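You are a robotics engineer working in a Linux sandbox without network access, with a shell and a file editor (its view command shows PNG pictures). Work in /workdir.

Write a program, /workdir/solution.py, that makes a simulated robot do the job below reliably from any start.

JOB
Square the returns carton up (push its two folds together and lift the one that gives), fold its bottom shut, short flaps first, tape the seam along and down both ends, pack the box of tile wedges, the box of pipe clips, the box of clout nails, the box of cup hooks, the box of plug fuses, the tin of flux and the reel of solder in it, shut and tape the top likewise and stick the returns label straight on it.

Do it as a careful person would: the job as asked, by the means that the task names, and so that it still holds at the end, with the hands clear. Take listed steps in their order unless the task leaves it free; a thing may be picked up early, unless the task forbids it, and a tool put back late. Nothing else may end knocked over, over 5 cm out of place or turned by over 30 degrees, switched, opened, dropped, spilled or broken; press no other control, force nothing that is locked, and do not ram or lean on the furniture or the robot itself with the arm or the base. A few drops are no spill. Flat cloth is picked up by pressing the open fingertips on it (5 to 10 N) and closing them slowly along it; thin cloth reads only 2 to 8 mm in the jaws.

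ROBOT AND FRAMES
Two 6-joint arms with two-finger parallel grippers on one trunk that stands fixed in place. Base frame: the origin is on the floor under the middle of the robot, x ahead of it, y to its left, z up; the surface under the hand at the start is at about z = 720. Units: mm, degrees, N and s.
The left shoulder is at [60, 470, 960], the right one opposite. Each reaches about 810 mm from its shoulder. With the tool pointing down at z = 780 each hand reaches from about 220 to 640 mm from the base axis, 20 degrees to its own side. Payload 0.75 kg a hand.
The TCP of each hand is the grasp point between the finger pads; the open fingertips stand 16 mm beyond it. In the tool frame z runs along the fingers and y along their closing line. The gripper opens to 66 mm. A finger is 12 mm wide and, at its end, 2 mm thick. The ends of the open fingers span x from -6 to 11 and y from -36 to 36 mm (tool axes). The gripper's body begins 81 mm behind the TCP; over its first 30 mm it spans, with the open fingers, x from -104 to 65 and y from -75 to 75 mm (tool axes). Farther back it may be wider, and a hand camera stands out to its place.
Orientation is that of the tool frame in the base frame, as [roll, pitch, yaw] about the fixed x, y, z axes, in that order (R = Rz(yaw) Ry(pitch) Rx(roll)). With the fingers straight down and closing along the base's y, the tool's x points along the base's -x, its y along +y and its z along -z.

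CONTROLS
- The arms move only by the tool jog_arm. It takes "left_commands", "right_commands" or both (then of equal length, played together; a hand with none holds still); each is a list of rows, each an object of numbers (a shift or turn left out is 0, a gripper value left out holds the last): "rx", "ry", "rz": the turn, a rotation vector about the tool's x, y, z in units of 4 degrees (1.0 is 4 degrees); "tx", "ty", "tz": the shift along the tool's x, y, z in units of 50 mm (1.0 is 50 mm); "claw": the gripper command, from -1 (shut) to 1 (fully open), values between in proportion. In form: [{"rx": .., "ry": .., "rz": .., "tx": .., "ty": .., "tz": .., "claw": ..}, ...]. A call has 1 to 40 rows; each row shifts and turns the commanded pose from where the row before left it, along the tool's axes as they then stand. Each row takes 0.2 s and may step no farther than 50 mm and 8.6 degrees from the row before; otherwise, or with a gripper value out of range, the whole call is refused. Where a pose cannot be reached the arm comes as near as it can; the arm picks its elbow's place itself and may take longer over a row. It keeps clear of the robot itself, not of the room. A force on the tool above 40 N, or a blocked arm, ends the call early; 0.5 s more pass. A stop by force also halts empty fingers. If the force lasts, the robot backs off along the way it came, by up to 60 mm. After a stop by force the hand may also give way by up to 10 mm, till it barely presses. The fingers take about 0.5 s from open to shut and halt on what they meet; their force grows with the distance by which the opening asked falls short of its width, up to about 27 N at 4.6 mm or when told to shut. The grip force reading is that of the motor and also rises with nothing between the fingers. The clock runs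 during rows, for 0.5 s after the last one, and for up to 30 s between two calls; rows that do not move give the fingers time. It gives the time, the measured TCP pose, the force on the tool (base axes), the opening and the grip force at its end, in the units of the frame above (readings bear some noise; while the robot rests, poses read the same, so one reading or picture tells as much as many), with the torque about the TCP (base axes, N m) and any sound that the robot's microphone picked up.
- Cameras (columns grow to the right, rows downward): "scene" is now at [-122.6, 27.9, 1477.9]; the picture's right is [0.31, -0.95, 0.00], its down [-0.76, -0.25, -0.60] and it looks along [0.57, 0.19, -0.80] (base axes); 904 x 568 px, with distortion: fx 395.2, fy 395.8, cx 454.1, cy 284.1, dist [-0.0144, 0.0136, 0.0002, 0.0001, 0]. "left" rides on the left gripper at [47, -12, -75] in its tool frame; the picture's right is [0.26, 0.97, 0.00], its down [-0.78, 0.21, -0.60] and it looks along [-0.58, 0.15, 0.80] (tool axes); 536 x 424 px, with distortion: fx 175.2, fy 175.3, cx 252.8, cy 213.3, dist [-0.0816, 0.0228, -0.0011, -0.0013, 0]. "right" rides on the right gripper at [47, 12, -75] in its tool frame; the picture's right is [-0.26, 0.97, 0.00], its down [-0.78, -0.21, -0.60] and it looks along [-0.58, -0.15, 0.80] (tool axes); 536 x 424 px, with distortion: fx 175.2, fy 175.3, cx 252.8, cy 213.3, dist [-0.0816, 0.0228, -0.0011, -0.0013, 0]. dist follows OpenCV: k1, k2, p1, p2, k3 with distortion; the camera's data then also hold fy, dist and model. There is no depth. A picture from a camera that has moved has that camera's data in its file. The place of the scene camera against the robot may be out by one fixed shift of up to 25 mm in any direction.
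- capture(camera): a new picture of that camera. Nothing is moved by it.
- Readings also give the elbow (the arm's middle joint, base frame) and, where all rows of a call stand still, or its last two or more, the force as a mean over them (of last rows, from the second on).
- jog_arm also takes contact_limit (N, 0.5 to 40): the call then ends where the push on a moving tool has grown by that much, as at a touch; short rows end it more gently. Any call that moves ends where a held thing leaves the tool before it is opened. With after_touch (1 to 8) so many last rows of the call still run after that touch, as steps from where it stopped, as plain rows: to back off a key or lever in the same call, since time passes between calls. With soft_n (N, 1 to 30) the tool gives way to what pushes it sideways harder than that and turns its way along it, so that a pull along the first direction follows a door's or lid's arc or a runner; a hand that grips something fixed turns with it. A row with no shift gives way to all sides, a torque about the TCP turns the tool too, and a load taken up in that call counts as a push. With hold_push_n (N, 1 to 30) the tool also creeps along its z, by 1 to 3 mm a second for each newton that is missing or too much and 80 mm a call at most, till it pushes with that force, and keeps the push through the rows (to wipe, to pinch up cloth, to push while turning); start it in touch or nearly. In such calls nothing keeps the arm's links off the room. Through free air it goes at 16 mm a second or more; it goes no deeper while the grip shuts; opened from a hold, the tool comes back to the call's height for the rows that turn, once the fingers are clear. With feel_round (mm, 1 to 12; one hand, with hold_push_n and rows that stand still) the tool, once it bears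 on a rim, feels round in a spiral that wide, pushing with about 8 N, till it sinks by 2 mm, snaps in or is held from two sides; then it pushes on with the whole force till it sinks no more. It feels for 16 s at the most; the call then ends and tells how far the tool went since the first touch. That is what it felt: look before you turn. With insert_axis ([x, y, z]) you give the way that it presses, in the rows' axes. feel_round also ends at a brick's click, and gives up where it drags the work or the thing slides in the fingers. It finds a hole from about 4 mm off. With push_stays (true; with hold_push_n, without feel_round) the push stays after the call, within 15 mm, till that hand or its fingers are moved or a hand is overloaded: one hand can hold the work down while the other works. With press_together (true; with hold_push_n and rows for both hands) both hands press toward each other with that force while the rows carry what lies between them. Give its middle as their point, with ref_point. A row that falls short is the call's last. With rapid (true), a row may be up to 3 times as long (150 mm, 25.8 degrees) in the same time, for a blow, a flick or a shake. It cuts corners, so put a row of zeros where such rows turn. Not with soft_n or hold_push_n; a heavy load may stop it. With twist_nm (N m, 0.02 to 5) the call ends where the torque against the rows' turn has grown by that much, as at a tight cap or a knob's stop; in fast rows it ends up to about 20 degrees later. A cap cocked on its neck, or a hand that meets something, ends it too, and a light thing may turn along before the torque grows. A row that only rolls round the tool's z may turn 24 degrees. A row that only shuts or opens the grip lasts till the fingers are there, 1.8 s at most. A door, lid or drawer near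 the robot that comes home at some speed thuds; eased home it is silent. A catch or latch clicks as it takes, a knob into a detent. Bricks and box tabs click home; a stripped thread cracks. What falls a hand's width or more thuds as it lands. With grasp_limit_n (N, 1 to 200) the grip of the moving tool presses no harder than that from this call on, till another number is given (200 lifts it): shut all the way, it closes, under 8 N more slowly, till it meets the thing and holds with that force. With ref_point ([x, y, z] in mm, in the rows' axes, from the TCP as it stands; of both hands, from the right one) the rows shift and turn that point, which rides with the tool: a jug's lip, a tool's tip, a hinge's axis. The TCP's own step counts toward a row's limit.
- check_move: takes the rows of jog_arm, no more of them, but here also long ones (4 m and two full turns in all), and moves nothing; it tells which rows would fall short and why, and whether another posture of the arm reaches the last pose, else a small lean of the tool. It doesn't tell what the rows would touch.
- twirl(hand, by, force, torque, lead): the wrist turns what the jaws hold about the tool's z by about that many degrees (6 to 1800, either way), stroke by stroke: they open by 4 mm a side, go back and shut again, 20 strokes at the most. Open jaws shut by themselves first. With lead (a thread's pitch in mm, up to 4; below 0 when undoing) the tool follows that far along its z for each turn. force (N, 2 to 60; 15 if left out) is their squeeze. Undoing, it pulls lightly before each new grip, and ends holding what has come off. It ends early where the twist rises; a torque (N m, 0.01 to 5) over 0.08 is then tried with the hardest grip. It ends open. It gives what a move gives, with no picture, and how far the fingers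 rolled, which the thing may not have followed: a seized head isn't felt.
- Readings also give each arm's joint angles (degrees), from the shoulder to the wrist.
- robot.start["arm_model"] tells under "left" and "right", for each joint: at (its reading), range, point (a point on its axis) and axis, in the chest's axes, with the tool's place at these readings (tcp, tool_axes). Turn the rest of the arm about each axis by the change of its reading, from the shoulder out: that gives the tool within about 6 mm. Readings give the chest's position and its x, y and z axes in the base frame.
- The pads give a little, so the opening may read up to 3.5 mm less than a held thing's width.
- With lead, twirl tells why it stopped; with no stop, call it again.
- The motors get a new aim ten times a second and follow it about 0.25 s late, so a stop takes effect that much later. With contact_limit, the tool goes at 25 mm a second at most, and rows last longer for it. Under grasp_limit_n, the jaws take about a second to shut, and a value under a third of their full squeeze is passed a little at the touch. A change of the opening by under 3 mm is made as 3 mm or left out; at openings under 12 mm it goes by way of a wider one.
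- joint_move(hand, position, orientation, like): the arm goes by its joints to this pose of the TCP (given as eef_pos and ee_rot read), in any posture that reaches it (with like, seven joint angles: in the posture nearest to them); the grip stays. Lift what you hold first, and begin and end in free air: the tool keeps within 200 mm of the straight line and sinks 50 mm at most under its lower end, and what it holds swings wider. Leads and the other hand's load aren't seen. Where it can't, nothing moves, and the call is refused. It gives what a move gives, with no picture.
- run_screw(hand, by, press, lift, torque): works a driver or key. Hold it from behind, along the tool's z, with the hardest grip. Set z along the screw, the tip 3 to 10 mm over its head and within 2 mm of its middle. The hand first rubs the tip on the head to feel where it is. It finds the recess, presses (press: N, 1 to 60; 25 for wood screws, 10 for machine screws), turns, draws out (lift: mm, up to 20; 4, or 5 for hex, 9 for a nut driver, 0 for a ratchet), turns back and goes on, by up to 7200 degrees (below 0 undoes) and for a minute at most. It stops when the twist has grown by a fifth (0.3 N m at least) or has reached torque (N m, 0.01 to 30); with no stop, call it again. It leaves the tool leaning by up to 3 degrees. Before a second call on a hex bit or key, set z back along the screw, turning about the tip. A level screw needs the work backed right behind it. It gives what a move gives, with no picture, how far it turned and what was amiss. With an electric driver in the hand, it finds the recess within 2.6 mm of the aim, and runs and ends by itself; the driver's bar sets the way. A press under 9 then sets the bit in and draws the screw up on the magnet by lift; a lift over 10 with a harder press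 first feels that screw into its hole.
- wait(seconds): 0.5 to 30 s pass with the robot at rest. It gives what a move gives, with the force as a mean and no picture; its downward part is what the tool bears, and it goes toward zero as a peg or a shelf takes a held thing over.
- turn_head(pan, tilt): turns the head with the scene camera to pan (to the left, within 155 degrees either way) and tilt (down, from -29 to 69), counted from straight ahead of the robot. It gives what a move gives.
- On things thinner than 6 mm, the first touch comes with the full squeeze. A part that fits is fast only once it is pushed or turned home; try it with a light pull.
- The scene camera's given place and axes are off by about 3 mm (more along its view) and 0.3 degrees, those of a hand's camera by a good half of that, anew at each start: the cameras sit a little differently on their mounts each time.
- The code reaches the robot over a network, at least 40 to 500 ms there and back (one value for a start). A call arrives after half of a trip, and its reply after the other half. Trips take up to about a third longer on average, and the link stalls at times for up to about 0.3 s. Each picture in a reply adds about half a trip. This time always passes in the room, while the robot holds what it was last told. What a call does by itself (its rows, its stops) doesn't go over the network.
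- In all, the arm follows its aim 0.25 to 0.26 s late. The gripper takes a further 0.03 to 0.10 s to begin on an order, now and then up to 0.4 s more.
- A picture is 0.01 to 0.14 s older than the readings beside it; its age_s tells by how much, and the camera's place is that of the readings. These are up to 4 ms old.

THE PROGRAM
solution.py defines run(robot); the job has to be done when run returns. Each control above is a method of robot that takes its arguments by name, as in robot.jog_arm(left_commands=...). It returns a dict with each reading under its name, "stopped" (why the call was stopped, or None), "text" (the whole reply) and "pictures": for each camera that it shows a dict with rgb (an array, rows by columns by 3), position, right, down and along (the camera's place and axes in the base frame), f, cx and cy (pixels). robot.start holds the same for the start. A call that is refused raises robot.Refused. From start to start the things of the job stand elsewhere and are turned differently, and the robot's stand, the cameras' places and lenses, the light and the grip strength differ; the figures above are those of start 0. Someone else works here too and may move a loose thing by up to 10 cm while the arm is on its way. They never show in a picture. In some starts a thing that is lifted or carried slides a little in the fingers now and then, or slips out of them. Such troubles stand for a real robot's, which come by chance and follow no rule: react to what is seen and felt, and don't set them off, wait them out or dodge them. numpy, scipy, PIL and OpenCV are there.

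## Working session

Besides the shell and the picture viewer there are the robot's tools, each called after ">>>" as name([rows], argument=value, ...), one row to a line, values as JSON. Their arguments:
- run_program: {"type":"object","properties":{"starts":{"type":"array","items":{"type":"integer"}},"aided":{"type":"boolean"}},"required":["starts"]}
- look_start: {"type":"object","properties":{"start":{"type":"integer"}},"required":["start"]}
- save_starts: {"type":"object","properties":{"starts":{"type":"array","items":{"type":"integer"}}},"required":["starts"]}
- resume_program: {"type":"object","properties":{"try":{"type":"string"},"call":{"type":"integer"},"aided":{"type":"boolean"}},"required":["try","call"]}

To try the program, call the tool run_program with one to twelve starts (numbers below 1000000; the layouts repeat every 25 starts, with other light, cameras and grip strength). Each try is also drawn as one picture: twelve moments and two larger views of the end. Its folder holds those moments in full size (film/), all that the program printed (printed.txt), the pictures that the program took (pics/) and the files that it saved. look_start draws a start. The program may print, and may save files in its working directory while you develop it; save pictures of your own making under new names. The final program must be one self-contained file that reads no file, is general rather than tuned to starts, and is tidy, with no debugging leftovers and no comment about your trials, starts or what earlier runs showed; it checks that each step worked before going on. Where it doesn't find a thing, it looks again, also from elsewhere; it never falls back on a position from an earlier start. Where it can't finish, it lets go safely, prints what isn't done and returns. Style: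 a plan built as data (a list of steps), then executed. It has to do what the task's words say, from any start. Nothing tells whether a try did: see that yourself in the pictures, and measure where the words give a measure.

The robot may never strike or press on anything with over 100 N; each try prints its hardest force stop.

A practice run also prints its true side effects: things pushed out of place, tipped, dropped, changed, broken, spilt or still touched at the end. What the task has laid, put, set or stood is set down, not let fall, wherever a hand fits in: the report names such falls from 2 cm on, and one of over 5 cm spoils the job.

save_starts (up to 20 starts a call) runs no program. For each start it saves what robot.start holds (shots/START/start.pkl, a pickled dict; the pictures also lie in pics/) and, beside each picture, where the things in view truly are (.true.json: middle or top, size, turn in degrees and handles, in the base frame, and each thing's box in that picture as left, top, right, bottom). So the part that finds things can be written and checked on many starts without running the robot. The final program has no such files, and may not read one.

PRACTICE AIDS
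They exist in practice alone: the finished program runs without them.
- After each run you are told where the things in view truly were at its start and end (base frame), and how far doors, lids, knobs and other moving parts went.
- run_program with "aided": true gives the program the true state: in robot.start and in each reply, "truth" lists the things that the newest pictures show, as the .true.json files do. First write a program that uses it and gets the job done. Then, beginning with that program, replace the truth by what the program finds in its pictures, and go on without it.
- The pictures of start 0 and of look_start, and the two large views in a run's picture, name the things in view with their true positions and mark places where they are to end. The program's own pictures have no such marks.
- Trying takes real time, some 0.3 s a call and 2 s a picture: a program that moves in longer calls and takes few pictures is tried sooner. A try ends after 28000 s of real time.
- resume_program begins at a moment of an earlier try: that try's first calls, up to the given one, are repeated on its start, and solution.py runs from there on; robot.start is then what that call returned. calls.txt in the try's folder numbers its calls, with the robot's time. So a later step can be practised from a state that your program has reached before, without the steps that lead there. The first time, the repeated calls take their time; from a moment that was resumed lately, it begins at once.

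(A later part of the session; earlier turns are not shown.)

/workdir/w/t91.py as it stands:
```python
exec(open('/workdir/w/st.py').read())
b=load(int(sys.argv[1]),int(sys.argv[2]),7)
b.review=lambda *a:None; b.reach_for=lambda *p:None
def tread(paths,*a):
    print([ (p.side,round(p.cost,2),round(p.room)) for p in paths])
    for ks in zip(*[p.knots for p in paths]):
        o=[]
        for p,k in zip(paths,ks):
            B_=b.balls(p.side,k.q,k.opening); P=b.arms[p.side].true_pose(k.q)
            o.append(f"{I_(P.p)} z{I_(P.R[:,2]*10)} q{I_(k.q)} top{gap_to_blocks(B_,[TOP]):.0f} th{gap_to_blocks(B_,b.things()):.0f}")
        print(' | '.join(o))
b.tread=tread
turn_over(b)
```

```bash
cd /workdir; cat src/dev.py; cat w/lg.sh; cat w/st.py; ls runs | tail -14
```

```text
# ======== DEV ONLY
import pickle,base64,time,traceback,io,sys
I_=lambda v:','.join('%d'%round(x) for x in v)
P_=lambda P:I_([*P.p[:2],yaw_of(P)])
def getcal(s): return [s.left.zero,s.left.base,s.left.mount,s.right.zero,s.right.base,s.right.mount,s.head_shift,s.head_mount]
class PK(pickle.Pickler):
    def persistent_id(s,o):
        if isinstance(o,type) and globals().get(o.__name__) is o and o.__module__==Pose.__module__: return o.__name__
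        if isinstance(o,Thing): return 'thing:'+o.name
        if isinstance(o,Load):
            for n in('NO_LOAD','GUN_LOAD','LABEL_LOAD'):
                if o is globals()[n]: return n
class UPK(pickle.Unpickler):
    def persistent_load(s,n): return type('F',(),{'__new__':lambda *a:None}) if n=='Fit' else s.things[n[6:]] if n.startswith('thing:') else globals()[n]
class Dev(Bench):
    def __init__(s,robot):
        s.n=0; s.snd=[]; s.log=open('log.txt','w'); s.T={}; s.last=robot.start; s.tag=''; s.first=0
        if not RESUME: Bench.__init__(s,robot); return
        class R: start=None
        u=UPK(io.BytesIO(base64.b64decode(RESUME))); last=pickle.load(io.BytesIO(base64.b64decode(RESUME0))); R.start=last; Bench.__init__(s,R); s.robot=robot
        u.things={t.name:t for t in(s.gun,s.label,*s.wares)}; st=u.load()
        for h in SIDES: s.arms[h].__dict__.update(st['arms'][h].__dict__)
        for n,d in st['things'].items(): u.things[n].__dict__.update(d)
        s.__dict__.update(st['own']); s.last=last
    def keep(s,i):
        s.first=i; skip=('robot','log','texts','arms','left','right','wares','gun','label','last','lastfit')
        st=dict(arms=s.arms,things={t.name:{k:v for k,v in t.__dict__.items() if k in('pose','slot','last')} for t in(s.gun,s.label,*s.wares)},own={k:v for k,v in s.__dict__.items() if k not in skip})
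        f=io.BytesIO(); PK(f).dump(st); pickle.dump((s.n,f.getvalue(),pickle.dumps(s.plain())),open(f'state{i:02d}.pk','wb'))
    def plain(s): return {k:v for k,v in s.last.items() if k not in('pictures','truth','arm_model')}
    def say(s,*a): print(*a,file=s.log,flush=True)
    def call(s,control,**k):
        s.n+=1
        try: r=Bench.call(s,control,**k)
        except s.robot.Refused as e: s.say('   REFUSED',control,str(e)[:200]); raise
        if 'left_eef_pos' in r: s.last=r
        s.snd+=['SHORT '+v[:6]+v[-32:] for k_,v in r.items() if 'out of reach' in k_]
        s.texts=getattr(s,'texts',None) or open('texts.txt','w'); print(s.n,control,{k_:v for k_,v in r.items() if isinstance(v,str) or k_=='stopped'},file=s.texts,flush=True)
        if r.get('heard'): s.snd.append('heard:'+r['heard'][:60])
        if control=='capture':
            for t in r.get('truth') or []: s.T[t['name']]=dict(t,seen=s.n)
            c=k['camera']; pickle.dump(dict(cal=getcal(s),pic=r['pictures'][c],truth=r.get('truth'),read=s.plain(),whites=dict(s.whites)),open(f'c{s.n:03d}_{c}.pkl','wb'))
            o=[]
            for n,t in s.T.items():
                if t['seen']!=s.n or c!='scene': continue
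                if n=='returns carton': o.append(f"C {I_(t['centre'])} y{t['yaw']:.0f} t{t['tilt']}")
                elif 'now' in t: o.append(''.join(w[0] for w in n.split()[2:])+f"={t['now']:.0f}")
            s.say(f'   [{s.n}{c[0]}]',*sorted(o))
        return r
    def show(s,hs):
        snd,s.snd=s.snd,[]; f=sys._getframe(2)
        while f.f_code.co_name in('play','follow','tread','move','approach','reach_for','retreat','grip'): f=f.f_back
        s.say(s.n,s.tag or f.f_code.co_name,*[f"{h[0].upper()} {I_(a.pose.p)} e {I_(a.pose.p-a.goal.p)} r{a.pose.angle_to(a.goal):.0f}{' Q'+I_(a.q-a.aim) if np.abs(a.q-a.aim).max()>8 else ''} F {I_(a.force)} w{a.width:.0f}" for h in hs for a in [s.arms[h]]],*snd); s.tag=''
    def play(s,rows,tries=3):
        try: Bench.play(s,rows,tries)
        except Trouble as e: s.say('   TROUBLE',str(e)[:150]); s.show(list(rows)); raise
        s.show(list(rows))
    def grip(s,**k): Bench.grip(s,**k); s.tag='grip'; s.show(list(k))
    def true(s,th):
        t=s.T.get('red tape gun' if th is s.gun else th.name)
        if not t or not th.pose: return ''
        P=on_table(*t['handles'][0][:2],t['yaw']) if th is s.gun else on_table(*t['centre'][:2],t['yaw']+90*(th is s.label))
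        return 'err '+I_([*(th.pose.p-P.p)[:2],wrap(yaw_of(th.pose)-yaw_of(P),1 if getattr(th,'round',0) else 180)])
    def sight(s,*a,**k): s.lastfit=Bench.sight(s,*a,**k); return s.lastfit
    def confirm(s,th,view):
        was=th.pose
        try: return Bench.confirm(s,th,view)
        finally: now,th.pose=th.pose,s.lastfit.pose; s.say('   hand sees',th.name,'q%.2f'%s.lastfit.quality,P_(was),'->',P_(s.lastfit.pose),s.true(th)); th.pose=now
    def find(s,th,views):
        Bench.find(s,th,views); s.say('   find',th.name,len(views),P_(th.pose)+' q%.2f m%.2f p%.2f'%s.lastfit[2:5],s.true(th))
    def leads(s,th,views,near):
        L=Bench.leads(s,th,views,near)
        if not L or not sure(L[0]): s.say('   leads',th.name,len(views),[P_(f.pose)+' q%.2f m%.2f p%.2f s%.2f'%f[2:6] for f in L[:2]])
        return L
    def sight_carton(s,*a,**k): f=Bench.sight_carton(s,*a,**k); s.say('   carton',P_(s.carton.pose),'->',P_(f.pose),I_(f.shape),'q%.2f'%f.quality); return f
def _wrap(name,tell):
    f=globals()[name]
    def g(*a,**k): r=f(*a,**k); tell(r,*a); return r
    globals()[name]=g
B=[]
_wrap('tape_cover',lambda r,*a:B[0].say('   cover %.2f'%r))
_wrap('stuck_label',lambda r,*a:B[0].say('   label',I_([*B[0].carton.pose.local(r.pose.p)[:2],wrap(yaw_of(r.pose)-yaw_of(B[0].carton.pose),180)]),'q%.2f'%r.quality))
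_wrap('calibrate',lambda r,*a:B[0].say('   calibrated',r))
_wrap('sight_tube',lambda r,b:b.say('   tube',P_(b.carton.pose),'%.0f'%b.carton.angle))
def run(robot):
    b=Dev(robot); B[:]=[b]; globals()['print']=lambda *a,**k:(__import__('builtins').print(*a,**k),k or b.say('!!',*a))
    try:
        for i,step in list(enumerate(PLAN))[b.first:LAST+1]:
            b.keep(i); b.say(f"== {i} {step.words} n={b.n} t={b.last.get('t',0):.0f} cpu={time.process_time():.0f}")
            if ONCE: step=step._replace(tries=ONCE)
            if not carry_out(b,step): print('FAILED at',i); give_up(b); return
        b.keep(i+1); b.say(f"== end n={b.n} t={b.last.get('t',0):.0f} cpu={time.process_time():.0f}"); print('done')
    except Exception: b.say(traceback.format_exc()[-900:]); print('CRASH',traceback.format_exc()[-200:])
_wrap('feel_table',lambda r,b,p:b.say('   felt',p.side,np.round(b.arms[p.side].base,1)))
def resync(b):
    for a in b.arms.values(): a.read(b.robot.start); a.restart(); a.opening=a.width if a.width>3 else 0
    b.rest()
_take=take_gun
def take_gun(b):
    _take(b); b.capture('scene')
#!/bin/bash
# lg.sh RUN[:START] [STEP]
IFS=: read a b <<< "$1"
R=$(ls -d /workdir/runs/$(printf %03d $a)_start${b:-*} | tail -1)
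sed -E 's/ (bbf|btf|fbf|ftf|lbf|ltf|rbf|rtf)=-?[01]\b//g; s/ w0//g; s/ r[01] / /g; s/ t0//; s/  +/ /g; s/; the commanded pose.*//' $R/log.txt | awk -v s="$2" '/^== /{on=($2==s)} s==""||on' | grep -v "${V:-travel\|feel_t\|back_out\|grip [LR]\|^ \[[0-9]*[slr]\]$}" | cut -c1-${W:-170}
# load(run,start,step) -> Dev bench at that state (offline)
exec(open('/workdir/w/lib.py').read())
import base64
LAST=ONCE=0; RESUME=RESUME0=b''
os.chdir('/workdir/w/dry'); exec(open('/workdir/src/dev.py').read())
def load(run,start,step):
    global RESUME,RESUME0
    n,a,b=pickle.load(open(f'/workdir/runs/{run:03d}_start{start}/state{step:02d}.pk','rb')); RESUME,RESUME0=base64.b64encode(a),base64.b64encode(b)
    r=_R(); r.start=None; d=Dev(r); B[:]=[d]; d.say=print; return d
109_start166
110_start166
111_start176
111_start177
111_start178
111_start179
111_start180
111_start181
111_start182
111_start183
111_start184
111_start185
111_start191
111_start199
```

```bash
cd /workdir; R=runs/111_start191; ls $R | head -30; ls $R/film; grep -n "^24[345] " $R/texts.txt | cut -c1-1500; sed -n 240,250p $R/calls.txt | cut -c1-200; for d in runs/111_*; do echo $d $(V=zzz W=200 w/lg.sh 111:${d##*start} 7 | grep "turn_over L" | head -1); done
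```

```text
c006_scene.pkl
c008_left.pkl
c010_left.pkl
c012_left.pkl
c014_left.pkl
c016_left.pkl
c018_left.pkl
c020_left.pkl
c022_left.pkl
c024_left.pkl
c026_left.pkl
c028_left.pkl
c030_left.pkl
c033_right.pkl
c035_right.pkl
c037_right.pkl
c039_right.pkl
c041_right.pkl
c043_right.pkl
c045_right.pkl
c047_right.pkl
c049_right.pkl
c051_right.pkl
c053_right.pkl
c055_right.pkl
c057_scene.pkl
c059_left.pkl
c062_left.pkl
c065_left.pkl
c068_left.pkl
00_0s.png
01_54s.png
02_116s.png
03_257s.png
04_325s.png
05_378s.png
06_474s.png
07_574s.png
08_625s.png
09_744s.png
10_882s.png
11_885s.png
243:243 jog_arm {'stopped': None, 'text': "t: 778.3\nleft_eef_pos: [445.0, 56.1, 927.5]\nleft_ee_rot: [-92.4, -11.7, 153.1]\nleft_contact_force: [1.5, 13.3, 1.0]\nleft_torque: [-0.43, 0.19, 0.09]\nleft_gripper_width: 65.9\nleft_grasp_force: 0.2\nleft_joint angles: [26.4, 53.2, 0.0, 68.1, 87.5, 89.6, -19.7]\nleft_elbow: [307.0, 346.9, 1092.1]\nright_eef_pos: [390.7, -139.6, 939.7]\nright_ee_rot: [89.0, -10.8, 152.3]\nright_contact_force: [-8.0, -14.9, -0.2]\nright_torque: [0.28, -0.16, 0.02]\nright_gripper_width: 65.5\nright_grasp_force: 0.2\nright_joint angles: [32.9, 22.5, 0.0, 135.3, 149.1, 71.7, -68.1]\nright_elbow: [202.1, -377.9, 1214.1]\nleft joints allow a turn about the tool's z of: [150.0, -190.0]\nright joints allow a turn about the tool's z of: [240.0, -100.0]\nchest position: [0.1, 0.1, 960.0]\nchest axes: [[1.0, 0.0, 0.0], [0.0, 1.0, 0.0], [0.0, 0.0, 1.0]]\nhead pan, tilt: [-5.1, 52.0]"}
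244:244 jog_arm {'stopped': None, 'text': "t: 787.1\nleft_eef_pos: [461.9, 107.4, 824.6]\nleft_ee_rot: [-177.2, 59.8, 60.0]\nleft_contact_force: [9.7, 9.6, -0.2]\nleft_torque: [-0.03, 0.06, -0.13]\nleft_gripper_width: 65.7\nleft_grasp_force: 0.1\nleft_joint angles: [23.7, 56.5, 0.0, 63.7, 59.3, 82.5, -119.2]\nleft_elbow: [319.1, 355.8, 1075.8]\nright_eef_pos: [379.8, -71.8, 840.3]\nright_ee_rot: [179.5, 53.4, -121.8]\nright_contact_force: [-10.4, -14.1, 3.2]\nright_torque: [0.04, 0.01, 0.04]\nright_gripper_width: 65.5\nright_grasp_force: 0.1\nright_joint angles: [47.8, 25.2, 0.0, 120.1, 153.4, 20.0, -161.1]\nright_elbow: [182.0, -336.0, 1206.0]\nleft joints allow a turn about the tool's z of: [50.0, -290.0]\nright joints allow a turn about the tool's z of: [330.0, -10.0]\nchest position: [0.1, 0.1, 960.0]\nchest axes: [[1.0, 0.0, 0.0], [0.0, 1.0, 0.0], [0.0, 0.0, 1.0]]\nhead pan, tilt: [-5.1, 52.0]"}
240 762.6 s jog_arm
241 764.0 s jog_arm
242 769.4 s jog_arm
243 778.3 s jog_arm
244 787.1 s jog_arm
245 788.8 s jog_arm
246 797.6 s jog_arm
247 806.5 s jog_arm
248 807.5 s jog_arm
249 812.6 s jog_arm
250 813.7 s joint_move
runs/111_start176 222 turn_over L 392,105,810 e 0,-1,3 F 4,-2,-3 w66 R 296,-151,811 e -2,2,-1 F 2,4,-3 w66
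runs/111_start177 219 turn_over L 393,107,801 e 0,0,-1 F 1,0,-2 w66 R 297,-153,810 e -1,0,-2 F 2,2,-4 w66
runs/111_start178 330 turn_over L 393,105,811 e 1,0,4 F 3,-2,-3 w66 R 298,-151,811 e 0,2,-1 F 3,2,-3 w66
runs/111_start179 244 turn_over L 395,107,804 e 2,1,2 F 2,-1,-1 w66 R 297,-154,813 e -1,-1,0 F 2,2,-3 w66
runs/111_start180 212 turn_over L 406,110,807 e -1,-1,0 F 4,-1,-4 w66 R 306,-145,811 e 0,0,-1 F 3,2,-3 w66
runs/111_start181 202 turn_over L 391,107,799 e -2,0,-3 F 1,0,-2 w66 R 300,-152,815 e 1,1,2 F 1,2,-2 w66
runs/111_start182 214 turn_over L 394,104,808 e 1,-1,1 F 3,-2,-3 w66 R 299,-150,814 e 0,3,2 F 2,2,-3 w66
runs/111_start183 230 turn_over L 413,112,809 e 0,-1,1 F 3,-2,-4 w66 R 309,-141,810 e -1,1,-2 F 3,2,-2 w66
runs/111_start184 181 turn_over L 392,106,807 e 0,1,-1 F 3,-2,-4 w66 R 298,-150,813 e 0,3,0 F 2,2,-3 w66
runs/111_start185
runs/111_start191 245 turn_over L 481,117,828 e 0,0,0 F 0,0,0 w66 R 374,-64,829 e 0,0,0 F 0,0,0 w66
runs/111_start199
```

```bash
cd /workdir; sed -i 's/^b.review=lambda \*a:None;/for a in b.arms.values(): a.aim=REST.copy()\nb.review=lambda *a:None;/' w/t91.py; python3 w/t91.py 111 191 | sed -n '1,3p;16,30p'; echo;  python3 w/t91.py 111 176 | sed -n '1,3p;16,30p'; grep -n "^24[5-9] " runs/111_start191/texts.txt | cut -c1-700; cat runs/111_start191/printed.txt | tail -12
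```

```text
[('left', np.float64(0.81), 24), ('right', np.float64(0.96), 23)]
461,60,830 z-3,-9,-3 q28,56,72,75,73,56 top46 th24 | 369,-204,828 z3,9,-2 q17,37,137,129,78,3 top23 th100
453,36,830 z-3,-9,-3 q31,56,70,76,71,58 top46 th34 | 377,-180,828 z3,9,-2 q21,38,134,133,76,5 top23 th100
467,90,935 z-5,-9,0 q24,55,66,84,95,-75 top100 th100 | 370,-97,935 z5,9,0 q41,24,133,160,69,-128 top100 th100
468,97,935 z-5,-9,0 q23,55,65,83,96,-89 top100 th100 | 369,-88,935 z5,9,0 q43,24,132,163,68,-144 top100 th100
470,104,935 z-5,-9,0 q22,56,64,83,98,-104 top100 th100 | 369,-80,938 z4,9,-2 q43,18,130,157,51,-153 top100 th100
472,111,935 z-5,-9,0 q22,56,63,82,99,-118 top100 th100 | 368,-71,940 z5,8,-3 q47,13,126,160,32,-166 top100 th100
472,110,897 z-5,-9,-2 q22,56,63,73,94,-120 top100 th100 | 368,-69,902 z4,8,-5 q47,16,123,153,22,-160 top100 th100
471,110,859 z-5,-8,-3 q23,56,64,65,87,-120 top100 th73 | 368,-69,862 z4,8,-5 q47,23,124,160,29,-168 top100 th100
471,109,827 z-4,-8,-5 q25,56,64,57,81,-119 top100 th57 | 369,-68,829 z4,7,-6 q48,26,119,151,18,-159 top100 th100
471,109,810 z-4,-8,-5 q25,58,64,58,80,-120 top72 th41 | 369,-68,812 z4,7,-6 q48,29,119,155,20,-163 top74 th100
476,117,810 z-4,-8,-5 q24,58,63,57,81,-121 top72 th39 | 364,-77,812 z4,7,-6 q48,28,121,156,21,-164 top74 th100
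488,139,810 z-4,-8,-5 q21,59,62,56,83,-121 top72 th38 | 351,-98,812 z4,7,-6 q47,25,127,158,24,-167 top74 th100

[('left', np.float64(0.75), 21), ('right', np.float64(0.89), 23)]
408,72,830 z-2,-9,-3 q28,46,94,87,66,42 top46 th21 | 336,-197,828 z3,10,-2 q19,37,140,128,79,1 top23 th95
401,48,830 z-2,-9,-3 q31,46,92,89,64,43 top46 th27 | 343,-173,828 z3,10,-2 q23,38,137,132,77,3 top23 th100
385,65,935 z-3,-9,0 q29,40,97,98,83,-93 top100 th100 | 318,-134,935 z3,9,0 q36,20,144,148,77,-127 top100 th100
384,68,935 z-3,-9,0 q28,40,97,98,83,-108 top100 th100 | 315,-130,935 z3,9,0 q37,20,144,150,77,-142 top100 th100
382,71,935 z-3,-9,0 q28,39,97,97,84,-123 top100 th100 | 312,-127,935 z3,9,0 q39,19,144,151,76,-158 top100 th100
381,74,935 z-3,-9,0 q28,39,98,97,84,-139 top100 th100 | 309,-123,938 z3,9,-2 q40,11,144,150,59,-167 top100 th100
381,74,894 z-3,-9,0 q28,45,97,97,85,-143 top100 th100 | 309,-123,899 z3,9,-3 q41,13,142,148,49,-166 top100 th100
381,74,854 z-3,-9,0 q28,51,94,97,85,-147 top69 th43 | 310,-122,862 z3,8,-5 q43,15,139,146,39,-164 top100 th100
381,73,822 z-3,-9,-2 q28,51,94,92,77,-146 top51 th27 | 310,-120,829 z3,7,-6 q45,18,135,141,28,-158 top100 th100
381,73,807 z-3,-9,-3 q30,48,95,86,68,-142 top53 th27 | 310,-120,812 z3,7,-6 q45,22,135,145,30,-162 top74 th100
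384,82,807 z-3,-9,-3 q28,48,96,85,69,-142 top53 th26 | 307,-130,812 z3,7,-6 q44,21,137,145,31,-163 top74 th100
393,106,807 z-3,-9,-3 q25,48,96,83,71,-143 top53 th25 | 298,-153,812 z3,7,-6 q42,19,141,144,34,-165 top74 th100
245:246 jog_arm {'stopped': None, 'text': "t: 797.6\nleft_eef_pos: [468.7, 112.3, 819.3]\nleft_ee_rot: [-177.6, 58.3, 60.6]\nleft_contact_force: [-0.3, 0.1, -0.4]\nleft_torque: [-0.03, 0.04, 0.01]\nleft_gripper_width: 65.9\nleft_grasp_force: 0.0\nleft_joint angles: [23.2, 56.8, 0.0, 63.3, 58.1, 81.5, -118.8]\nleft_elbow: [321.1, 358.1, 1075.0]\nright_eef_pos: [389.6, -133.8, 949.4]\nright_ee_rot: [87.3, -6.3, 153.1]\nright_contact_force: [2.3, 1.9, -3.2]\nright_torque: [0.05, -0.04, -0.04]\nright_gripper_width: 65.5\nright_grasp_force: 0.1\nright_joint angles: [33.6, 22.0, 0.0, 134.6, 149.2, 72.4, -72.0]\nright_elbow: [199.9, -377.1, 1216.2]\nright joints allow a turn about the tool's z of: 
246:247 jog_arm {'stopped': None, 'text': "t: 806.5\nleft_eef_pos: [468.6, 112.2, 819.5]\nleft_ee_rot: [-177.6, 58.3, 60.5]\nleft_contact_force: [0.7, 0.6, 0.5]\nleft_torque: [-0.02, 0.02, 0.01]\nleft_gripper_width: 65.7\nleft_grasp_force: 0.1\nleft_joint angles: [23.2, 56.8, 0.0, 63.2, 58.1, 81.6, -118.8]\nleft_elbow: [321.1, 358.1, 1075.0]\nright_eef_pos: [388.6, -201.2, 839.0]\nright_ee_rot: [167.6, -82.5, 79.8]\nright_contact_force: [1.1, 0.5, -1.8]\nright_torque: [-0.09, 0.08, -0.06]\nright_gripper_width: 65.5\nright_grasp_force: 0.1\nright_joint angles: [18.8, 37.4, 0.0, 135.5, 130.6, 78.1, 3.7]\nright_elbow: [277.0, -396.1, 1162.0]\nright joints allow a turn about the tool's z of: [17
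247:248 jog_arm {'stopped': None, 'text': "t: 807.5\nleft_eef_pos: [468.6, 112.2, 819.5]\nleft_ee_rot: [-177.6, 58.3, 60.5]\nleft_contact_force: [-1.0, 0.0, -0.2]\nleft_torque: [-0.04, 0.03, 0.0]\nleft_gripper_width: 65.7\nleft_grasp_force: 0.1\nleft_joint angles: [23.2, 56.8, 0.0, 63.2, 58.1, 81.6, -118.8]\nleft_elbow: [321.1, 358.1, 1075.0]\nright_eef_pos: [386.3, -208.7, 838.2]\nright_ee_rot: [166.4, -82.3, 80.9]\nright_contact_force: [2.3, 1.1, -3.5]\nright_torque: [-0.12, 0.04, -0.03]\nright_gripper_width: 65.5\nright_grasp_force: 0.1\nright_joint angles: [17.5, 37.3, 0.0, 136.5, 129.5, 78.5, 3.0]\nright_elbow: [278.1, -401.1, 1162.9]\nright joints allow a turn about the tool's z of: [1
248:249 jog_arm {'stopped': None, 'text': "t: 812.6\nleft_eef_pos: [468.5, 112.1, 819.5]\nleft_ee_rot: [-177.6, 58.3, 60.5]\nleft_contact_force: [-0.6, -0.1, -0.3]\nleft_torque: [-0.01, 0.03, 0.01]\nleft_gripper_width: 65.9\nleft_grasp_force: 0.2\nleft_joint angles: [23.2, 56.8, 0.0, 63.2, 58.1, 81.6, -118.8]\nleft_elbow: [321.1, 358.1, 1075.0]\nright_eef_pos: [310.8, -472.6, 1052.9]\nright_ee_rot: [178.6, 1.1, -179.9]\nright_contact_force: [-0.2, 0.6, -2.9]\nright_torque: [0.03, -0.11, -0.04]\nright_gripper_width: 65.5\nright_grasp_force: 0.0\nright_joint angles: [-1.8, -21.2, 0.0, 112.8, 1.4, 87.3, -2.0]\nright_elbow: [7.0, -467.9, 1261.0]\nright joints allow a turn about the tool's z of: 
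clear the working room: the grip has missed the box of tile wedges
turn the carton over: stopped in row 5 (right hand): the force on the tool passed its limit at 40 N (the readings are from after the stop); the commanded pose is now the measured one
turn the carton over: the carton does not stand where it should
turn the carton over: the carton does not look as it should
turn the carton over: the carton does not look as it should
turn the carton over: the carton does not look as it should
FAILED at 7
```

```bash
cd /workdir; cat src/l_tape.py
```

```text
# ---------------------------------------------------------------- taping

def gun_grip(lean):
    """The tool in the gun's axes. Lifted, the gun sinks till its handle bears on the hand."""
    return tips_at((60, 0, 7), rot_y(-lean) @ DOWN)


ROLLER, GUN_HOLD = vec(235.3, -33.5, GUN_LIFT), gun_grip(36)
GUN_BALLS = np.array([[u, 0, 0, 17] for u in range(-50, 80, 20)]
                     + [[133 + 29 * c, 25 + 29 * s, 0, 25] for c, s in map(cos_sin, range(0, 360, 30))]
                     + [[u, v, w, 12] for u, v in ((190, -15), (205, -15), (235, -33)) for w in (-17, 0, 17)], float)
GUN_LOAD = Load(np.column_stack([GUN_HOLD.local(GUN_BALLS[:, :3] + GUN_LIFT * Z), GUN_BALLS[:, 3]]), 4.5,
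                GUN_HOLD.local((130, 10, GUN_LIFT)), GUN_HOLD.local(ROLLER), GUN_HOLD.R.T @ Z)
# The knots of the tape's way at which the roller meets the far wall, holds the flaps and meets the near wall.
ON_FAR_WALL, HOLDING, ON_NEAR_WALL = 2, 22, 44


def roller_station(carton, blocks, x, z, slopes, like=None, push=(0, 0), facing=(0, 0), sway=(0,)):
    """The gun with its roller on the seam's line, z above the top, and its nose down by one of some slopes.

    The roller lies flat on the card, which keeps it in line, and a little askew about the way that the card faces."""
    slopes, rolls, yaws = family(slopes, sway, sway).T
    skew = from_rotvec(-5 * vec(facing[0], 0, facing[1]))
    R = skew @ np.array([rot_z(yaw) @ rot_x(roll) @ rot_y(-slope) @ frame(Y, x=-X) for slope, roll, yaw in zip(slopes, rolls, yaws)])
    cost = (np.abs(rolls) + np.abs(yaws)) / 6 + (np.abs(slopes - like) / 20 if like else 0)
    return Station(carton.pose @ Pose(vec(x, 0, carton.top + z) - R @ ROLLER, R) @ GUN_HOLD, SHUT,
                   carton.pose.R @ vec(push[0], 0, push[1]), blocks, [carton.body()], cost)


def tape_stations(carton, blocks):
    """Up the far wall, along the top, down the near wall, and there the blade tipped into the tape.

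    The wrist has to pass its straight posture, which it does with the roller just off the top's far end."""
    at, steep, sloping, flat = partial(roller_station, carton, blocks), range(70, 96, 5), range(42, 83, 4), range(14, 71, 4)
    start, end = (46, 54) if carton.top == BOTTOM_UP else (43, 48)
    way = [at(-136 - gap, -start, steep[2:], 88, (force, 0)) for gap, force in ((25, 0), (8, 0), (0, 6))]
    way += [at(-136, -down, steep[2:], 85, (6, 0)) for down in (30, 15, 5)]
    way += [at(-124 - 12 * c, 12 * s, steep, 80, (3, -2 * s), (-c * s, s)) for c, s in map(cos_sin, (0, 30, 60, 90))]
    way += [at(-114, 12, steep, 75, (1.5, -5), (0, 1))] + [at(-114, 21, sloping, 55, sway=range(-8, 9, 4))] * 7
    way += [at(x, 12, sloping, 60, (1.5, -min(9, (x + 132) / 4.5)), (0, 1)) for x in range(-114, 127, 12)]
    way += [at(x, z, flat, like, push, cos_sin(facing)) for x, z, like, push, facing in (
        (136, 12, 50, (2, -4), 90), (148, 10, 40, (3, -1), 70), (150, 5, 30, (2, -1), 45), (150, -2, 16, (2, -2), 20),
        (141, -12, 16, (0, -3), 0), (137, -16, 16, (-7, -3), 0), (137, -32, 16, (-7, -3), 0), (137, -end, 16, (-7, -3), 0),
        (137, -end, 26, (-7, -2), 0), (137, -end, 34, (-7, -2), 0))]
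    for slope in (42, 50, 56, 61):
        c, s = cos_sin(slope)
        way.append(at(125 + max(12, 24.5 * s - 11 * c), -end, (slope,), None, (-5, 0), ((61 - slope) / 25, 0)))
    return way + [at(x, z, (58,)) for x, z in ((145, -end), (178, -end), (180, 40))]


def straddle_stations(carton, blocks):
    """The open left jaws press both long flaps shut, far enough from the near end to keep the carton from tipping.

    They leave sideways, from under the right hand."""
    leans, yaws, rolls = family(range(30, 61, 10), range(-30, 1, 10), (0, 180)).T
    R = carton.pose.R @ np.array([rot_z(yaw) @ rot_y(lean) @ DOWN @ rot_z(roll) for lean, yaw, roll in zip(leans, yaws, rolls)])
    way = [(62, 0, up, force) for up, force in ((80, 0), (44, 2), (20, 14), (3, 14), (3, 0))]
    way += [(72, -15, 12, 0), (95, -50, 26, 0), (117, -80, 50, 0)]
    return [Station(tips_at(carton.pose @ (x, y, carton.top + up), R), OPEN, -force * Z, blocks, carton.walls(), np.abs(yaws) / 60)
            for x, y, up, force in way]


def steady_stations(carton, blocks):
    """The shut left fingertips hold the carton down beside the seam."""
    leans, yaws, rolls = family((30, 45, 60), range(-120, -29, 30), (0, 180)).T
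    R = carton.pose.R @ np.array([rot_z(yaw) @ rot_y(lean) @ DOWN @ rot_z(roll) for lean, yaw, roll in zip(leans, yaws, rolls)])
    return [Station(tips_at(carton.pose @ (-20, -68, carton.top + up), R), SHUT, -force * Z, blocks, carton.walls(),
                    np.abs(leans - 50) / 40 + np.abs(yaws + 90) / 60) for up, force in ((65, 0), (8, 0), (3, 14))]


def take_gun(bench):
    """Just above the handle the hand sees too little of the gun to place it, so it looks from farther off first."""
    gun, arm = bench.gun, bench.right
    gun.pose = bench.confirm(gun, bench.peek('right', gun.pose @ gun.middle, Z / 2))
    heights = (70, 50, 30, 15, 0)
    down = bench.plan('right', [swivelled(gun.pose @ gun_grip(34), up * Z, 50, bench.things(gun)) for up in heights])
    bench.reach_for(down)
    seen = bench.sight(gun, [bench.capture('right')], size=150)
    along, across, _ = gun.pose.local(seen.pose @ (60 * X)) - 60 * X
    if seen.merit < 0.3 or abs(along) > 28 or abs(across) > 9:
        raise Trouble('the tape gun is not where it was')
    bench.tread([down], 1, None, 12)
    if arm.pose.p[2] < arm.goal.p[2] + 14:
        bench.grip(right=SHUT)
    if not 16 < arm.width < 27:
        raise Trouble('the grip has missed the tape gun')
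    arm.load, arm.held = GUN_LOAD, Held(gun, bench.gun_home @ GUN_HOLD, bench.gun_home, arm.width)
    gun.pose = None
    lift = [moved('right', [Knot(knot.q)], up * (RISE - Z))[0] for knot, up in zip(down.knots, heights)]
    bench.follow(12, right=lift[::-1])


def roller_miss(bench, axis):
    """How far along an axis the roller is beyond where it should be."""
    return (bench.right.pose @ GUN_LOAD.point - bench.right.goal @ GUN_LOAD.point) @ axis


def gun_offset(view, arm):
    """How far to the side of where it should be the roller is, going by the roll in a picture of the upright gun."""
    offsets = np.arange(-50, 51)
    samples = Samples(view, arm.pose @ GUN_HOLD.inverse() @ family(offsets + GUN_LIFT, (-29,), range(115, 150, 2))[:, ::-1])
    tints = np.clip(samples.red - samples.blue, 0.5, 1.1).reshape(len(offsets), -1).mean(1)
    bands = np.convolve(tints, np.ones(49) / 49, 'same')
    if bands.max() < 0.95:
        raise Trouble('the tape gun does not sit in the hand as it should')
    return 1.3 * np.average(offsets, weights=np.maximum(bands - bands.max() + 0.04, 0))


def bear(bench, knots, axis):
    """Goes on along an axis till the roller bears there as hard as the first knot asks. Returns the knots shifted by that."""
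    for _ in range(3):
        miss = roller_miss(bench, axis)
        if abs(miss) < 3:
            break
        knots = moved('right', knots, 0.8 * np.clip(miss, -8, 10) * axis)
        bench.follow(5, 3, right=knots[:1])
        if miss < 0:
            break
    return knots


def start_tape(bench, run):
    """Lays the tape up the far wall and on to the top. Returns the rest of the way.

    The gun gives in the jaws, the more the weaker their grip, so the hand goes on till the tape is heard to take."""
    seam, across, _ = bench.carton.pose.R.T
    knots = moved('right', run.knots, -(gun_offset(bench.capture('scene'), bench.right) + roller_miss(bench, across)) * across)
    inward, shift, bench.heard = seam + 0.17 * Z, 0, ''
    bench.follow(5, 3, right=knots[1:ON_FAR_WALL + 1])
    while 'rip' not in bench.heard and shift < 110 - 2.5 * bench.right.squeeze:
        shift += 6
        bench.follow(5, 3, right=moved('right', [knots[ON_FAR_WALL]], shift * inward))
    shifts = [shift + more for more in (5, 9, 12, 12)] + [share * (shift + 12) for share in (0.9, 0.7, 0.5, 0.3, 0.15)]
    climb = [moved('right', [knot], by * inward)[0] for knot, by in zip(knots[ON_FAR_WALL:], shifts)]
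    bench.follow(5, 3, right=climb + knots[ON_FAR_WALL + len(climb):HOLDING + 1])
    if 'rip' not in bench.heard or roller_miss(bench, seam) < -12:
        raise Trouble('the tape has not come on to the top')
    return knots[HOLDING:]


def roll_down(bench, knot):
    """Runs the roller down a wall to a knot. Where it sticks, it is urged on harder."""
    for force in (0, 3, 6, 9):
        bench.follow(5, 3, right=[knot._replace(push=knot.push - force * Z)])
        if roller_miss(bench, Z) < 6:
            return


def end_tape(bench, knots):
    """Lays the tape along the top and down the near wall, and cuts it."""
    seam, wall = bench.carton.pose.R[:, 0], ON_NEAR_WALL - HOLDING
    bench.follow(6, 3, right=knots[1:wall + 1])
    knots = knots[wall:]
    for _ in range(2):
        knots = bear(bench, knots, -seam)[1:]
        roll_down(bench, knots[0])
    bench.follow(5, 3, right=knots[1:])


def tape(bench):
    carton = bench.carton
    keep_site(bench, 0 if carton.top == BOTTOM_UP else 2, bench.gun)
    blocks = bench.things(bench.gun)
    run = bench.plan('right', tape_stations(carton, blocks), turn=11, beside=[None], load=GUN_LOAD)
    first, holding, second = (bench.swept('right', run.knots[a:b], GUN_LOAD)
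                              for a, b in ((0, HOLDING + 1), (HOLDING, HOLDING + 1), (HOLDING, None)))
    press = bench.plan('left', straddle_stations(carton, blocks), want=35, beside=[None, None, None, first, holding])
    steady = bench.plan('left', steady_stations(carton, blocks), beside=[second])
    folds = dict(carton.folds)
    bench.reach_for(press)
    bench.tread([press], 1, 4, 8)
    carton.folds.update(dict.fromkeys(LONG, 90))
    try:
        take_gun(bench)
        bench.reach_for(run)
        knots = start_tape(bench, run)
    finally:
        carton.folds = folds
    bench.tread([press], 4, None, 12)
    bench.grip(left=SHUT)
    bench.approach(steady, [*blocks, carton.body()])
    bench.tread([steady], 1, None, 8)
    end_tape(bench, knots)
    bench.retreat(steady)
    bench.rest('left')
    put_back(bench, 'right')


def tape_cover(view, carton, points):
    """The share of some points on the seam's line at which the picture is more orange than to both sides of them."""
    def tint(offsets):
        samples = Samples(view, carton.pose @ (points[:, None] + np.array(offsets)[:, None] * Y + carton.top * Z))
        return np.median(samples.red - samples.blue, 1)

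    return np.mean(tint(range(-12, 13, 4)) > np.maximum(tint(range(-66, -37, 4)), tint(range(38, 67, 4))) + 0.1)


def check_tape(bench):
    carton, view = bench.carton, bench.look()
    carton.folds.update(dict.fromkeys(LONG, 90))
    bench.follow_carton(view)
    if tape_cover(view, carton, family(range(-114, 115, 4), (0,), (0,))) < 0.95:
        carton.folds.update(dict.fromkeys(LONG, SPRUNG))
        raise Trouble('the tape does not cover the seam')
    behind = bench.peek('right', carton.pose @ (-HALF_LENGTH, 0, carton.top - 30), -carton.pose.R[:, 0])
    for end, picture, x in (('near', view, HALF_LENGTH + 2), ('far', behind, -HALF_LENGTH - 2)):
        if tape_cover(picture, carton, family((x,), (0,), range(-38, -11, 2))) < 0.8:
            raise Trouble(f'the tape does not run down the {end} end')


def gun_misplaced(bench):
    """Whether the gun is seen to lie off its place, from above and from close by."""
    gun, view = bench.gun, bench.review(bench.gun)
    bench.find(gun, [view, *bench.look_at(gun.pose @ gun.middle)])
    return norm(gun.pose @ gun.middle - bench.gun_home @ gun.middle) > 28 or gun.pose.angle_to(bench.gun_home) > 16


def settle_gun(bench):
    """Sets the gun in its place once more if it has come to lie off it."""
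    if gun_misplaced(bench):
        take_gun(bench)
        put_back(bench, 'right')


def check_gun(bench):
    if gun_misplaced(bench):
        raise Trouble('the tape gun is not back in its place')
```

```bash
cd /workdir; cat src/i_wares.py
```

```text
# ---------------------------------------------------------------- handling the wares

LEANS = range(-10, 46, 5)
PLUMB = frame(-Z, x=X)
FLOOR = 2 * BOARD
RISE = Z + 0.35 * X  # up from the table, and clear of the robot's slab
Grasp = namedtuple('Grasp', 'cost side take give')
Slot = namedtuple('Slot', 'enter x y z')
Held = namedtuple('Held', 'thing tool home width')


def ground(box, margin):
    """Balls that cover the table under a block and a margin round it."""
    ticks = [np.linspace(-half, half, 2 + int(half / 12)) for half in box.half]
    points = np.unique(np.round((box.pose @ family(*ticks))[:, :2] / 12), axis=0) * 12
    return Balls(np.column_stack([points, np.full(len(points), TABLE + 18)]), np.full(len(points), margin + 6.0))


def room_of(bench, *paths):
    """The room near the table that the arms take on some paths."""
    centres, radii = joined(*(bench.swept(path.side, path.knots) for path in paths))
    low = centres[:, 2] - radii < TABLE + 50
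    return Balls(centres[low], radii[low] + 8)


def lies_in(room, ware, pose=None):
    return len(room.radii) > 0 and gap_to_blocks(room, ware.blocks(pose)) < 0


def tips_on(ware, point, R):
    """Tool poses with the fingertips on a point of a ware's axis.

    On a round ware leaning fingers go on beyond it, to meet its rim at the widest; else it would slip out ahead."""
    beyond = ware.round * (ware.size[2] - 5 - ware.grip)
    return tips_at(point + beyond * (Z - R[..., 2] / R[..., 2:, 2]), R)


def rim_of(ware):
    """The middles of six balls of 10 mm radius that line a ware's footprint."""
    return family((-1, 0, 1), (-1, 1), (0,)) * (ware.size / 2 - 10)


def outstretch(side, point):
    return norm((point - SHOULDER[side])[:2])


def table_stations(side, ware, pose, blocks):
    """The way down to a ware on the table, for each lean of the hand and each way of turning it.

    For a hand that leans much the way slants too, which spares the shoulder and leads out from under an overhang."""
    ways = family(LEANS, range(0, 360, 15), (0,)) if ware.round else family(LEANS, (0, 180), range(-16, 17, 8))
    R = np.array([pose.R @ rot_z(yaw) @ rot_x(tilt) @ rot_y(lean) @ PLUMB for lean, yaw, tilt in ways])
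    grip, cost = pose @ (0, 0, ware.grip) + np.abs(ways[:, 2:]) / 4 * Z, np.abs(ways) @ (0.01, 0, 0.1)
    cost += math.inf if outstretch(side, pose.p) > ware.reach else 0
    rise = Z - np.clip((ways[:, :1] - 20) / 25, 0, 1) * R[:, :, 2] * (X + Y)
    lifted = pose @ (rim_of(ware) + ware.size[2] * Z) + 40 * rise[:, None]
    cost += 4 * (gap_to_blocks(Balls(lifted, np.full(6, 7)), blocks) < 0)
    return [Station(tips_on(ware, grip + up * rise, R), ware.opening, NO_PUSH, blocks, (), cost) for up in (90, 45, 20, 0)]


def slot_stations(ware, carton, slot):
    """The way down into a slot of the carton, along it and a little up again."""
    leans, tilts, yaws = family(LEANS, range(-24, 25, 4), range(-20, 21, 10) if ware.round else (-4, 0, 4)).T
    R = np.array([carton.pose.R @ rot_z(yaw) @ rot_x(tilt) @ rot_y(lean) @ PLUMB for lean, tilt, yaw in zip(leans, tilts, yaws)])
    tilts = np.radians(np.abs(tilts))
    grip = (ware.grip * np.cos(tilts) + ware.size[1] / 2 * np.sin(tilts))[:, None] * Z
    way = [(slot.enter, z) for z in (205, 150, 100, slot.z + 30, slot.z + 5)] + [(slot.x, slot.z + up) for up in (4, 0, 28)]
    return [Station(tips_on(ware, carton.pose @ (x, slot.y, z) + grip, R), ware.size[1] + 6, NO_PUSH, carton.blocks(), (),
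                    tilts + np.abs(yaws) / 100) for x, z in way]


def free_slots(bench, ware):
    """Where a ware may go: two rows of two boxes, pushed to the far end, and on them the small box and the round things.

    That leaves the near end free for bending its flap in."""
    number, before = bench.wares.index(ware), [w for w in bench.wares if w.slot]
    rows = [row for row in (1, -1) if number not in (1, 3, 6) or not bench.wares[number - 1].slot
            or bench.wares[number - 1].slot.y * row < 0]
    if number < 4:
        return [Slot(*((-45, -55), (32, 9))[number // 2], 38 * row, FLOOR) for row in rows]
    below = {row: [w.size[2] for w in before[:4] if w.slot.y * row > 0] or [34, 32] for row in rows}
    if number == 4:
        return [Slot(-40, -55, 32 * row, FLOOR + below[row][0]) for row in rows]
    return [Slot(0, 0, 32 * row, FLOOR + below[row][-1] + 2) for row in rows]


class Choices:
    """Stations with their cost for one hand, by the hand's lean."""

    def __init__(self, bench, side, stations):
        self.side, self.stations = side, stations
        self.rates = bench.rate(side, stations).reshape(len(LEANS), -1)
        self.best = self.rates.min(1)

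    def at(self, lean):
        return picked(self.stations, [lean * self.rates.shape[1] + self.rates[lean].argmin()])

    def to(self, give):
        """The best grasp that serves both these stations and others."""
        lean = (self.best + give.best).argmin()
        return Grasp(self.best[lean] + give.best[lean], self.side, self.at(lean), give.at(lean))


class Packing:
    """The ways of putting a ware into the carton from places on the table."""

    def __init__(self, bench, ware, carton):
        self.bench, self.ware, self.blocks = bench, ware, bench.things(ware) + [carton.body(FLAP)]
        self.gives = [(slot, Choices(bench, side, slot_stations(ware, carton, slot)))
                      for side in SIDES for slot in free_slots(bench, ware)]

    def takes(self, pose):
        return {side: Choices(self.bench, side, table_stations(side, self.ware, pose, self.blocks)) for side in SIDES}

    def best(self, pose):
        """The best grasp from a pose, and its slot."""
        takes = self.takes(pose)
        return min(((takes[give.side].to(give), slot) for slot, give in self.gives), key=lambda pair: pair[0].cost)


def parking_places(bench, ware, side, room):
    """Poses on the known table that are clear of some room and of other things.

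    Those come first that are handy and spoil few of the others."""
    spots = family(*(np.arange(a + 28, b - 27, 18) for a, b in zip(bench.low, bench.high)), (TABLE + 18,))
    out = np.linalg.norm(spots[:, :2] - SHOULDER[side][:2], axis=1)
    spots, out = spots[out < 700], out[out < 700]
    poses, costs, rim = [], [], np.vstack([rim_of(ware) + up * Z for up in (ware.size[2] - 28, 50)])
    for turn in (0,) if ware.round else (0, 30, -30, 60, -60, 90):
        R = np.array([rot_z(heading(spot - SHOULDER[side]) + turn) for spot in spots])
        balls = Balls(spots[:, None] + rim @ R.swapaxes(1, 2), np.full(len(rim), 10.0))
        gap = gap_to_blocks(balls, [*bench.obstacles(ware), block(WORLD, (0, -900, 0), (200, 900, 900))])
        inside = (distance.cdist(balls.centres.reshape(-1, 3), room.centres) < room.radii + 18).any(1)
        free = (gap > 11) & ~inside.reshape(len(spots), -1).any(1)
        cost = np.abs(out - 420) / 3 + np.interp(gap, (11, 24, 40), (150, 16, 0)) + abs(turn) / 3 - spots[:, 1] * SIGN[side] / 8
        poses += [Pose(spot - 18 * Z, axes) for spot, axes in zip(spots[free], R[free])]
        costs += list(cost[free])
    spots = np.reshape([pose.p for pose in poses], (-1, 3))
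    spoilt = (distance.cdist(spots, spots) < 85).sum(1) / max(len(poses), 1)
    return [poses[i] for i in np.argsort(costs + 250 * spoilt)]


def park(bench, ware, packing, room):
    """Moves a ware out of some room, to a place from which it can be packed. Tells whether there was a way."""
    blocks, found = bench.obstacles(ware), []
    for side in SIDES:
        take = Choices(bench, side, table_stations(side, ware, ware.pose, blocks))
        if take.best.min() == math.inf:
            continue
        places = parking_places(bench, ware, side, room)
        for pose in places[:20] + places[20::max(1, len(places) // 40)]:
            grasp = take.to(Choices(bench, side, table_stations(side, ware, pose, blocks)))
            cost = grasp.cost < math.inf and grasp.cost + packing.best(pose)[0].cost
            if cost and cost < math.inf:
                found.append((cost + 0.05 * len(found), grasp, pose))
            if len(found) >= 6:
                break
        if found:
            _, grasp, pose = min(found, key=lambda row: row[0])
            convey(bench, ware, grasp, pose)
            ware.shifted = True
            bench.review()
            return True
    return False


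def awkwardness(side, point):
    """How far a spot of the table lies beyond a hand's easy reach, or too close to the robot's slab."""
    return max(outstretch(side, point) - 540, 0) + 2 * max(270 - point[0], 0)


def drag(bench, ware, room):
    """Draws a ware to where it is easier to grip, with the fingertips pressed on it. Tells whether it could."""
    plans, radius, fixed = [], norm(ware.size[:2]) / 2 - 5, bench.fixtures() + [bench.carton.hull()]
    tightest = min(gap_to_blocks(Balls(ware.pose @ [(0, 0, 18)], vec(radius)), fixed), 0)
    for side, bearing, length in itertools.product(SIDES, range(0, 360, 15), range(30, 151, 20)):
        shift = length * rot_z(bearing)[:, 0]
        end = ware.pose.shifted(shift)
        before, after = (awkwardness(side, pose.p) for pose in (ware.pose, end))
        lane = Balls(ware.pose @ (0, 0, 18) + np.linspace(0.2, 1, 9)[:, None] * shift, np.full(9, radius))
        on_top = np.all(end.p[:2] > bench.low + 25) and end.p[1] < bench.high[1] - 25
        if after + 25 < before < 220 and on_top and gap_to_blocks(lane, fixed) > tightest:
            blockers = [w for w in bench.loose(ware) if lies_in(lane, w)]
            cost = max(after, 40) + length / 5 + 150 * len(blockers) + 40 * lies_in(room, ware, end)
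            plans.append((cost, side, shift, lane, blockers))
    for _, side, shift, lane, blockers in sorted(plans, key=lambda row: row[0])[:12]:
        ways = family(range(-30, 31, 15), range(10, 51, 5), (0, 90, 180, 270))
        R = np.array([rot_z(heading(SHOULDER[side] - ware.pose.p) + yaw) @ rot_y(lean) @ PLUMB @ rot_z(roll)
                      for yaw, lean, roll in ways])
        spot, press = ware.pose @ (0, 0, ware.size[2]), 2.5 * unit(shift) - 6 * Z
        way = [(50 * Z, NO_PUSH), (15 * Z, NO_PUSH), (3 * Z, -6 * Z), *((3 * Z + f * shift, press) for f in (0.3, 0.65, 1)),
               (15 * Z + shift, NO_PUSH), (50 * Z + shift, NO_PUSH)]
        blocks, cost = bench.obstacles(ware), ways[:, 1] / 60 + ways[:, 2] % 180 / 300
        try:
            path = bench.plan(side, [Station(tips_at(spot + d, R), SHUT, push, blocks, (), cost) for d, push in way])
        except OutOfReach:
            continue
        if blockers:
            return clear(bench, joined(room, lane), blockers)
        bench.rest(other(side))
        bench.reach_for(path)
        bench.follow(7, **{side: path.knots[1:]})
        ware.pose, ware.near, ware.shifted = None, ware.pose.p + shift / 2, True
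        bench.review()
        return True
    return False


def clear(bench, room, wares):
    """Moves some wares to places outside some room. Tells whether it moved any."""
    upright = isinstance(bench.carton, Carton) and bench.carton.top == UPRIGHT
    site = bench.carton if upright else Carton(work_sites(bench)[1], UPRIGHT)
    room = joined(room, bench.reserved)
    for means in (lambda w: park(bench, w, Packing(bench, w, site), room), lambda w: drag(bench, w, room)):
        if any(means(ware) for ware in sorted(wares, key=lambda w: w.reach)):
            return True
    return False


def make_room(bench, room, also=()):
    """Clears some room of wares, and moves some others once too if it can."""
    for _ in range(16):
        wares = [ware for ware in bench.loose() if lies_in(room, ware) or ware in also and not ware.shifted]
        if not wares:
            return
        if not clear(bench, room, wares):
            break
    if any(lies_in(room, ware) for ware in wares):
        raise Trouble('a ware cannot be moved out of the way')


def with_room(bench, planner):
    """The paths that a planner finds among given blocks. Wares that leave it none are moved first."""
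    try:
        return planner(bench.things())
    except OutOfReach:
        make_room(bench, room_of(bench, *planner(bench.fixtures())))
        return planner(bench.things())


def pick_up(bench, ware, grasp):
    """Lifts a ware off the table. If it proves too heavy so far out, it is let go and its reach is cut down."""
    side, arm, before = grasp.side, bench.arms[grasp.side], ware.pose
    bench.rest(other(side))
    bench.reach_for(bench.plan(side, grasp.take))
    ware.pose = bench.confirm(ware, bench.capture(side))
    change = Pose(ware.pose.p - before.p, np.eye(3)) if ware.round else ware.pose @ before.inverse()
    down = bench.plan(side, [s._replace(poses=change @ s.poses, avoid=()) for s in grasp.take], stay=True).knots
    bench.follow(12, **{side: down})
    if arm.pose.p[2] < arm.goal.p[2] + 14:
        bench.grip(**{side: SHUT})
    if abs(arm.width - ware.size[1]) > 9:
        ware.lose()
        raise Trouble(f'the grip has missed the {ware.name}')
    rims = ware.pose @ np.vstack([rim_of(ware) + up * Z for up in (10, ware.size[2] - 10)])
    arm.load = Load(np.column_stack([arm.goal.local(rims), np.full(len(rims), 12)]), 1.5, TIP * Z, TIP * Z, None)
    arm.held, ware.pose = Held(ware, arm.goal, ware.pose, arm.width), None
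    bench.follow(12, **{side: slack(down[-2:0:-1])})
    if arm.pose.p[2] < arm.goal.p[2] - 30:
        bench.follow(12, **{side: slack(down[-1:])})
        ware.near, ware.reach, arm.load, arm.held = before.p, outstretch(side, before.p) - 30, NO_LOAD, None
        raise Trouble(f'the {ware.name} is too heavy to lift from there')
    bench.follow(12, **{side: slack(down[:1])})


def convey(bench, ware, grasp, place):
    """Picks a ware up and sets it down in a Slot or at a pose on the table."""
    side, arm, release = grasp.side, bench.arms[grasp.side], len(grasp.give) - isinstance(place, Slot)
    pick_up(bench, ware, grasp)
    knots = slack(bench.plan(side, grasp.give, load=NO_LOAD).knots)
    bench.travel(side, knots[0].q, bench.obstacles())
    bench.follow(10, **{side: knots[1:release]})
    miss = arm.pose.p - arm.goal.p
    if arm.width < ware.size[1] - 9 or norm(miss) > 16:
        raise Trouble(f'the {ware.name} has not got to its place')
    if isinstance(place, Slot):
        ware.slot, ware.pose = place, arm.held.home
    else:
        ware.pose = on_table(*place.p[:2], yaw_of(arm.goal @ arm.held.tool.inverse() @ arm.held.home))
    arm.load, arm.held = NO_LOAD, None
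    bench.grip(**{side: ware.size[1] + 8})
    bench.follow(14, **{side: knots[release:] + knots[2::-1]})


def pack(bench, number):
    ware = bench.wares[number]
    if ware.slot:
        return
    keep_site(bench, 1)
    for _ in range(5):
        packing = Packing(bench, ware, bench.carton)
        grasp, slot = packing.best(ware.pose)
        if grasp.cost < 6:
            break
        if park(bench, ware, packing, bench.reserved) or grasp.cost == math.inf and free_up(bench, ware):
            continue
        break
    if grasp.cost == math.inf:
        raise Trouble(f'no hand can bring the {ware.name} into the carton')
    convey(bench, ware, grasp, slot)


def free_up(bench, ware):
    """Makes a ware easier to take, by moving its neighbours away or else drawing it nearer. Tells whether it could."""
    fixed = bench.fixtures() + [bench.carton.hull()]
    for side in SIDES:
        try:
            path = bench.plan(side, table_stations(side, ware, ware.pose, fixed), beside=[None])
        except OutOfReach:
            continue
        room = room_of(bench, path)
        if clear(bench, room, [w for w in bench.loose(ware) if lies_in(room, w)]):
            return True
    return drag(bench, ware, bench.reserved)


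def check_packed(bench, number):
    """The ware was felt in the jaws down to its slot. It must also have left its place on the table."""
    ware = bench.wares[number]
    if sure(bench.sight(ware, [bench.review()])):
        ware.slot = None
        raise Trouble(f'the {ware.name} still lies on the table')


def swivelled(tool, shift, opening, blocks=()):
    """A shifted tool pose that may swivel a little, to keep the wrist off its straight posture."""
    yaws = vec(0, 3, -3, 6, -6)
    return Station(stack([Pose(tool.p + shift, rot_z(yaw) @ tool.R) for yaw in yaws]), opening, NO_PUSH, blocks, (), np.abs(yaws) / 5)


def put_back(bench, side):
    """Sets what a hand holds down where it belongs."""
    arm = bench.arms[side]
    thing, tool, home, width = arm.held
    opening = min(width + 28, OPEN)
    down = [swivelled(tool, up * RISE, SHUT) for up in (80, 55, 30, 15, 0)]
    away = [swivelled(tool, f * (65 * Z - 15 * tool.R[:, 2]), opening) for f in (0.25, 0.5, 0.75, 1)]
    path = bench.plan(side, down + away, load=NO_LOAD)
    bench.reach_for(path)
    bench.tread([path], 1, 5, 6)
    arm.load, arm.held, thing.pose = NO_LOAD, None, home
    bench.tread([path], 4, 5, 6)
    bench.grip(**{side: opening})
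    bench.tread([path], 5, None, 10)
```

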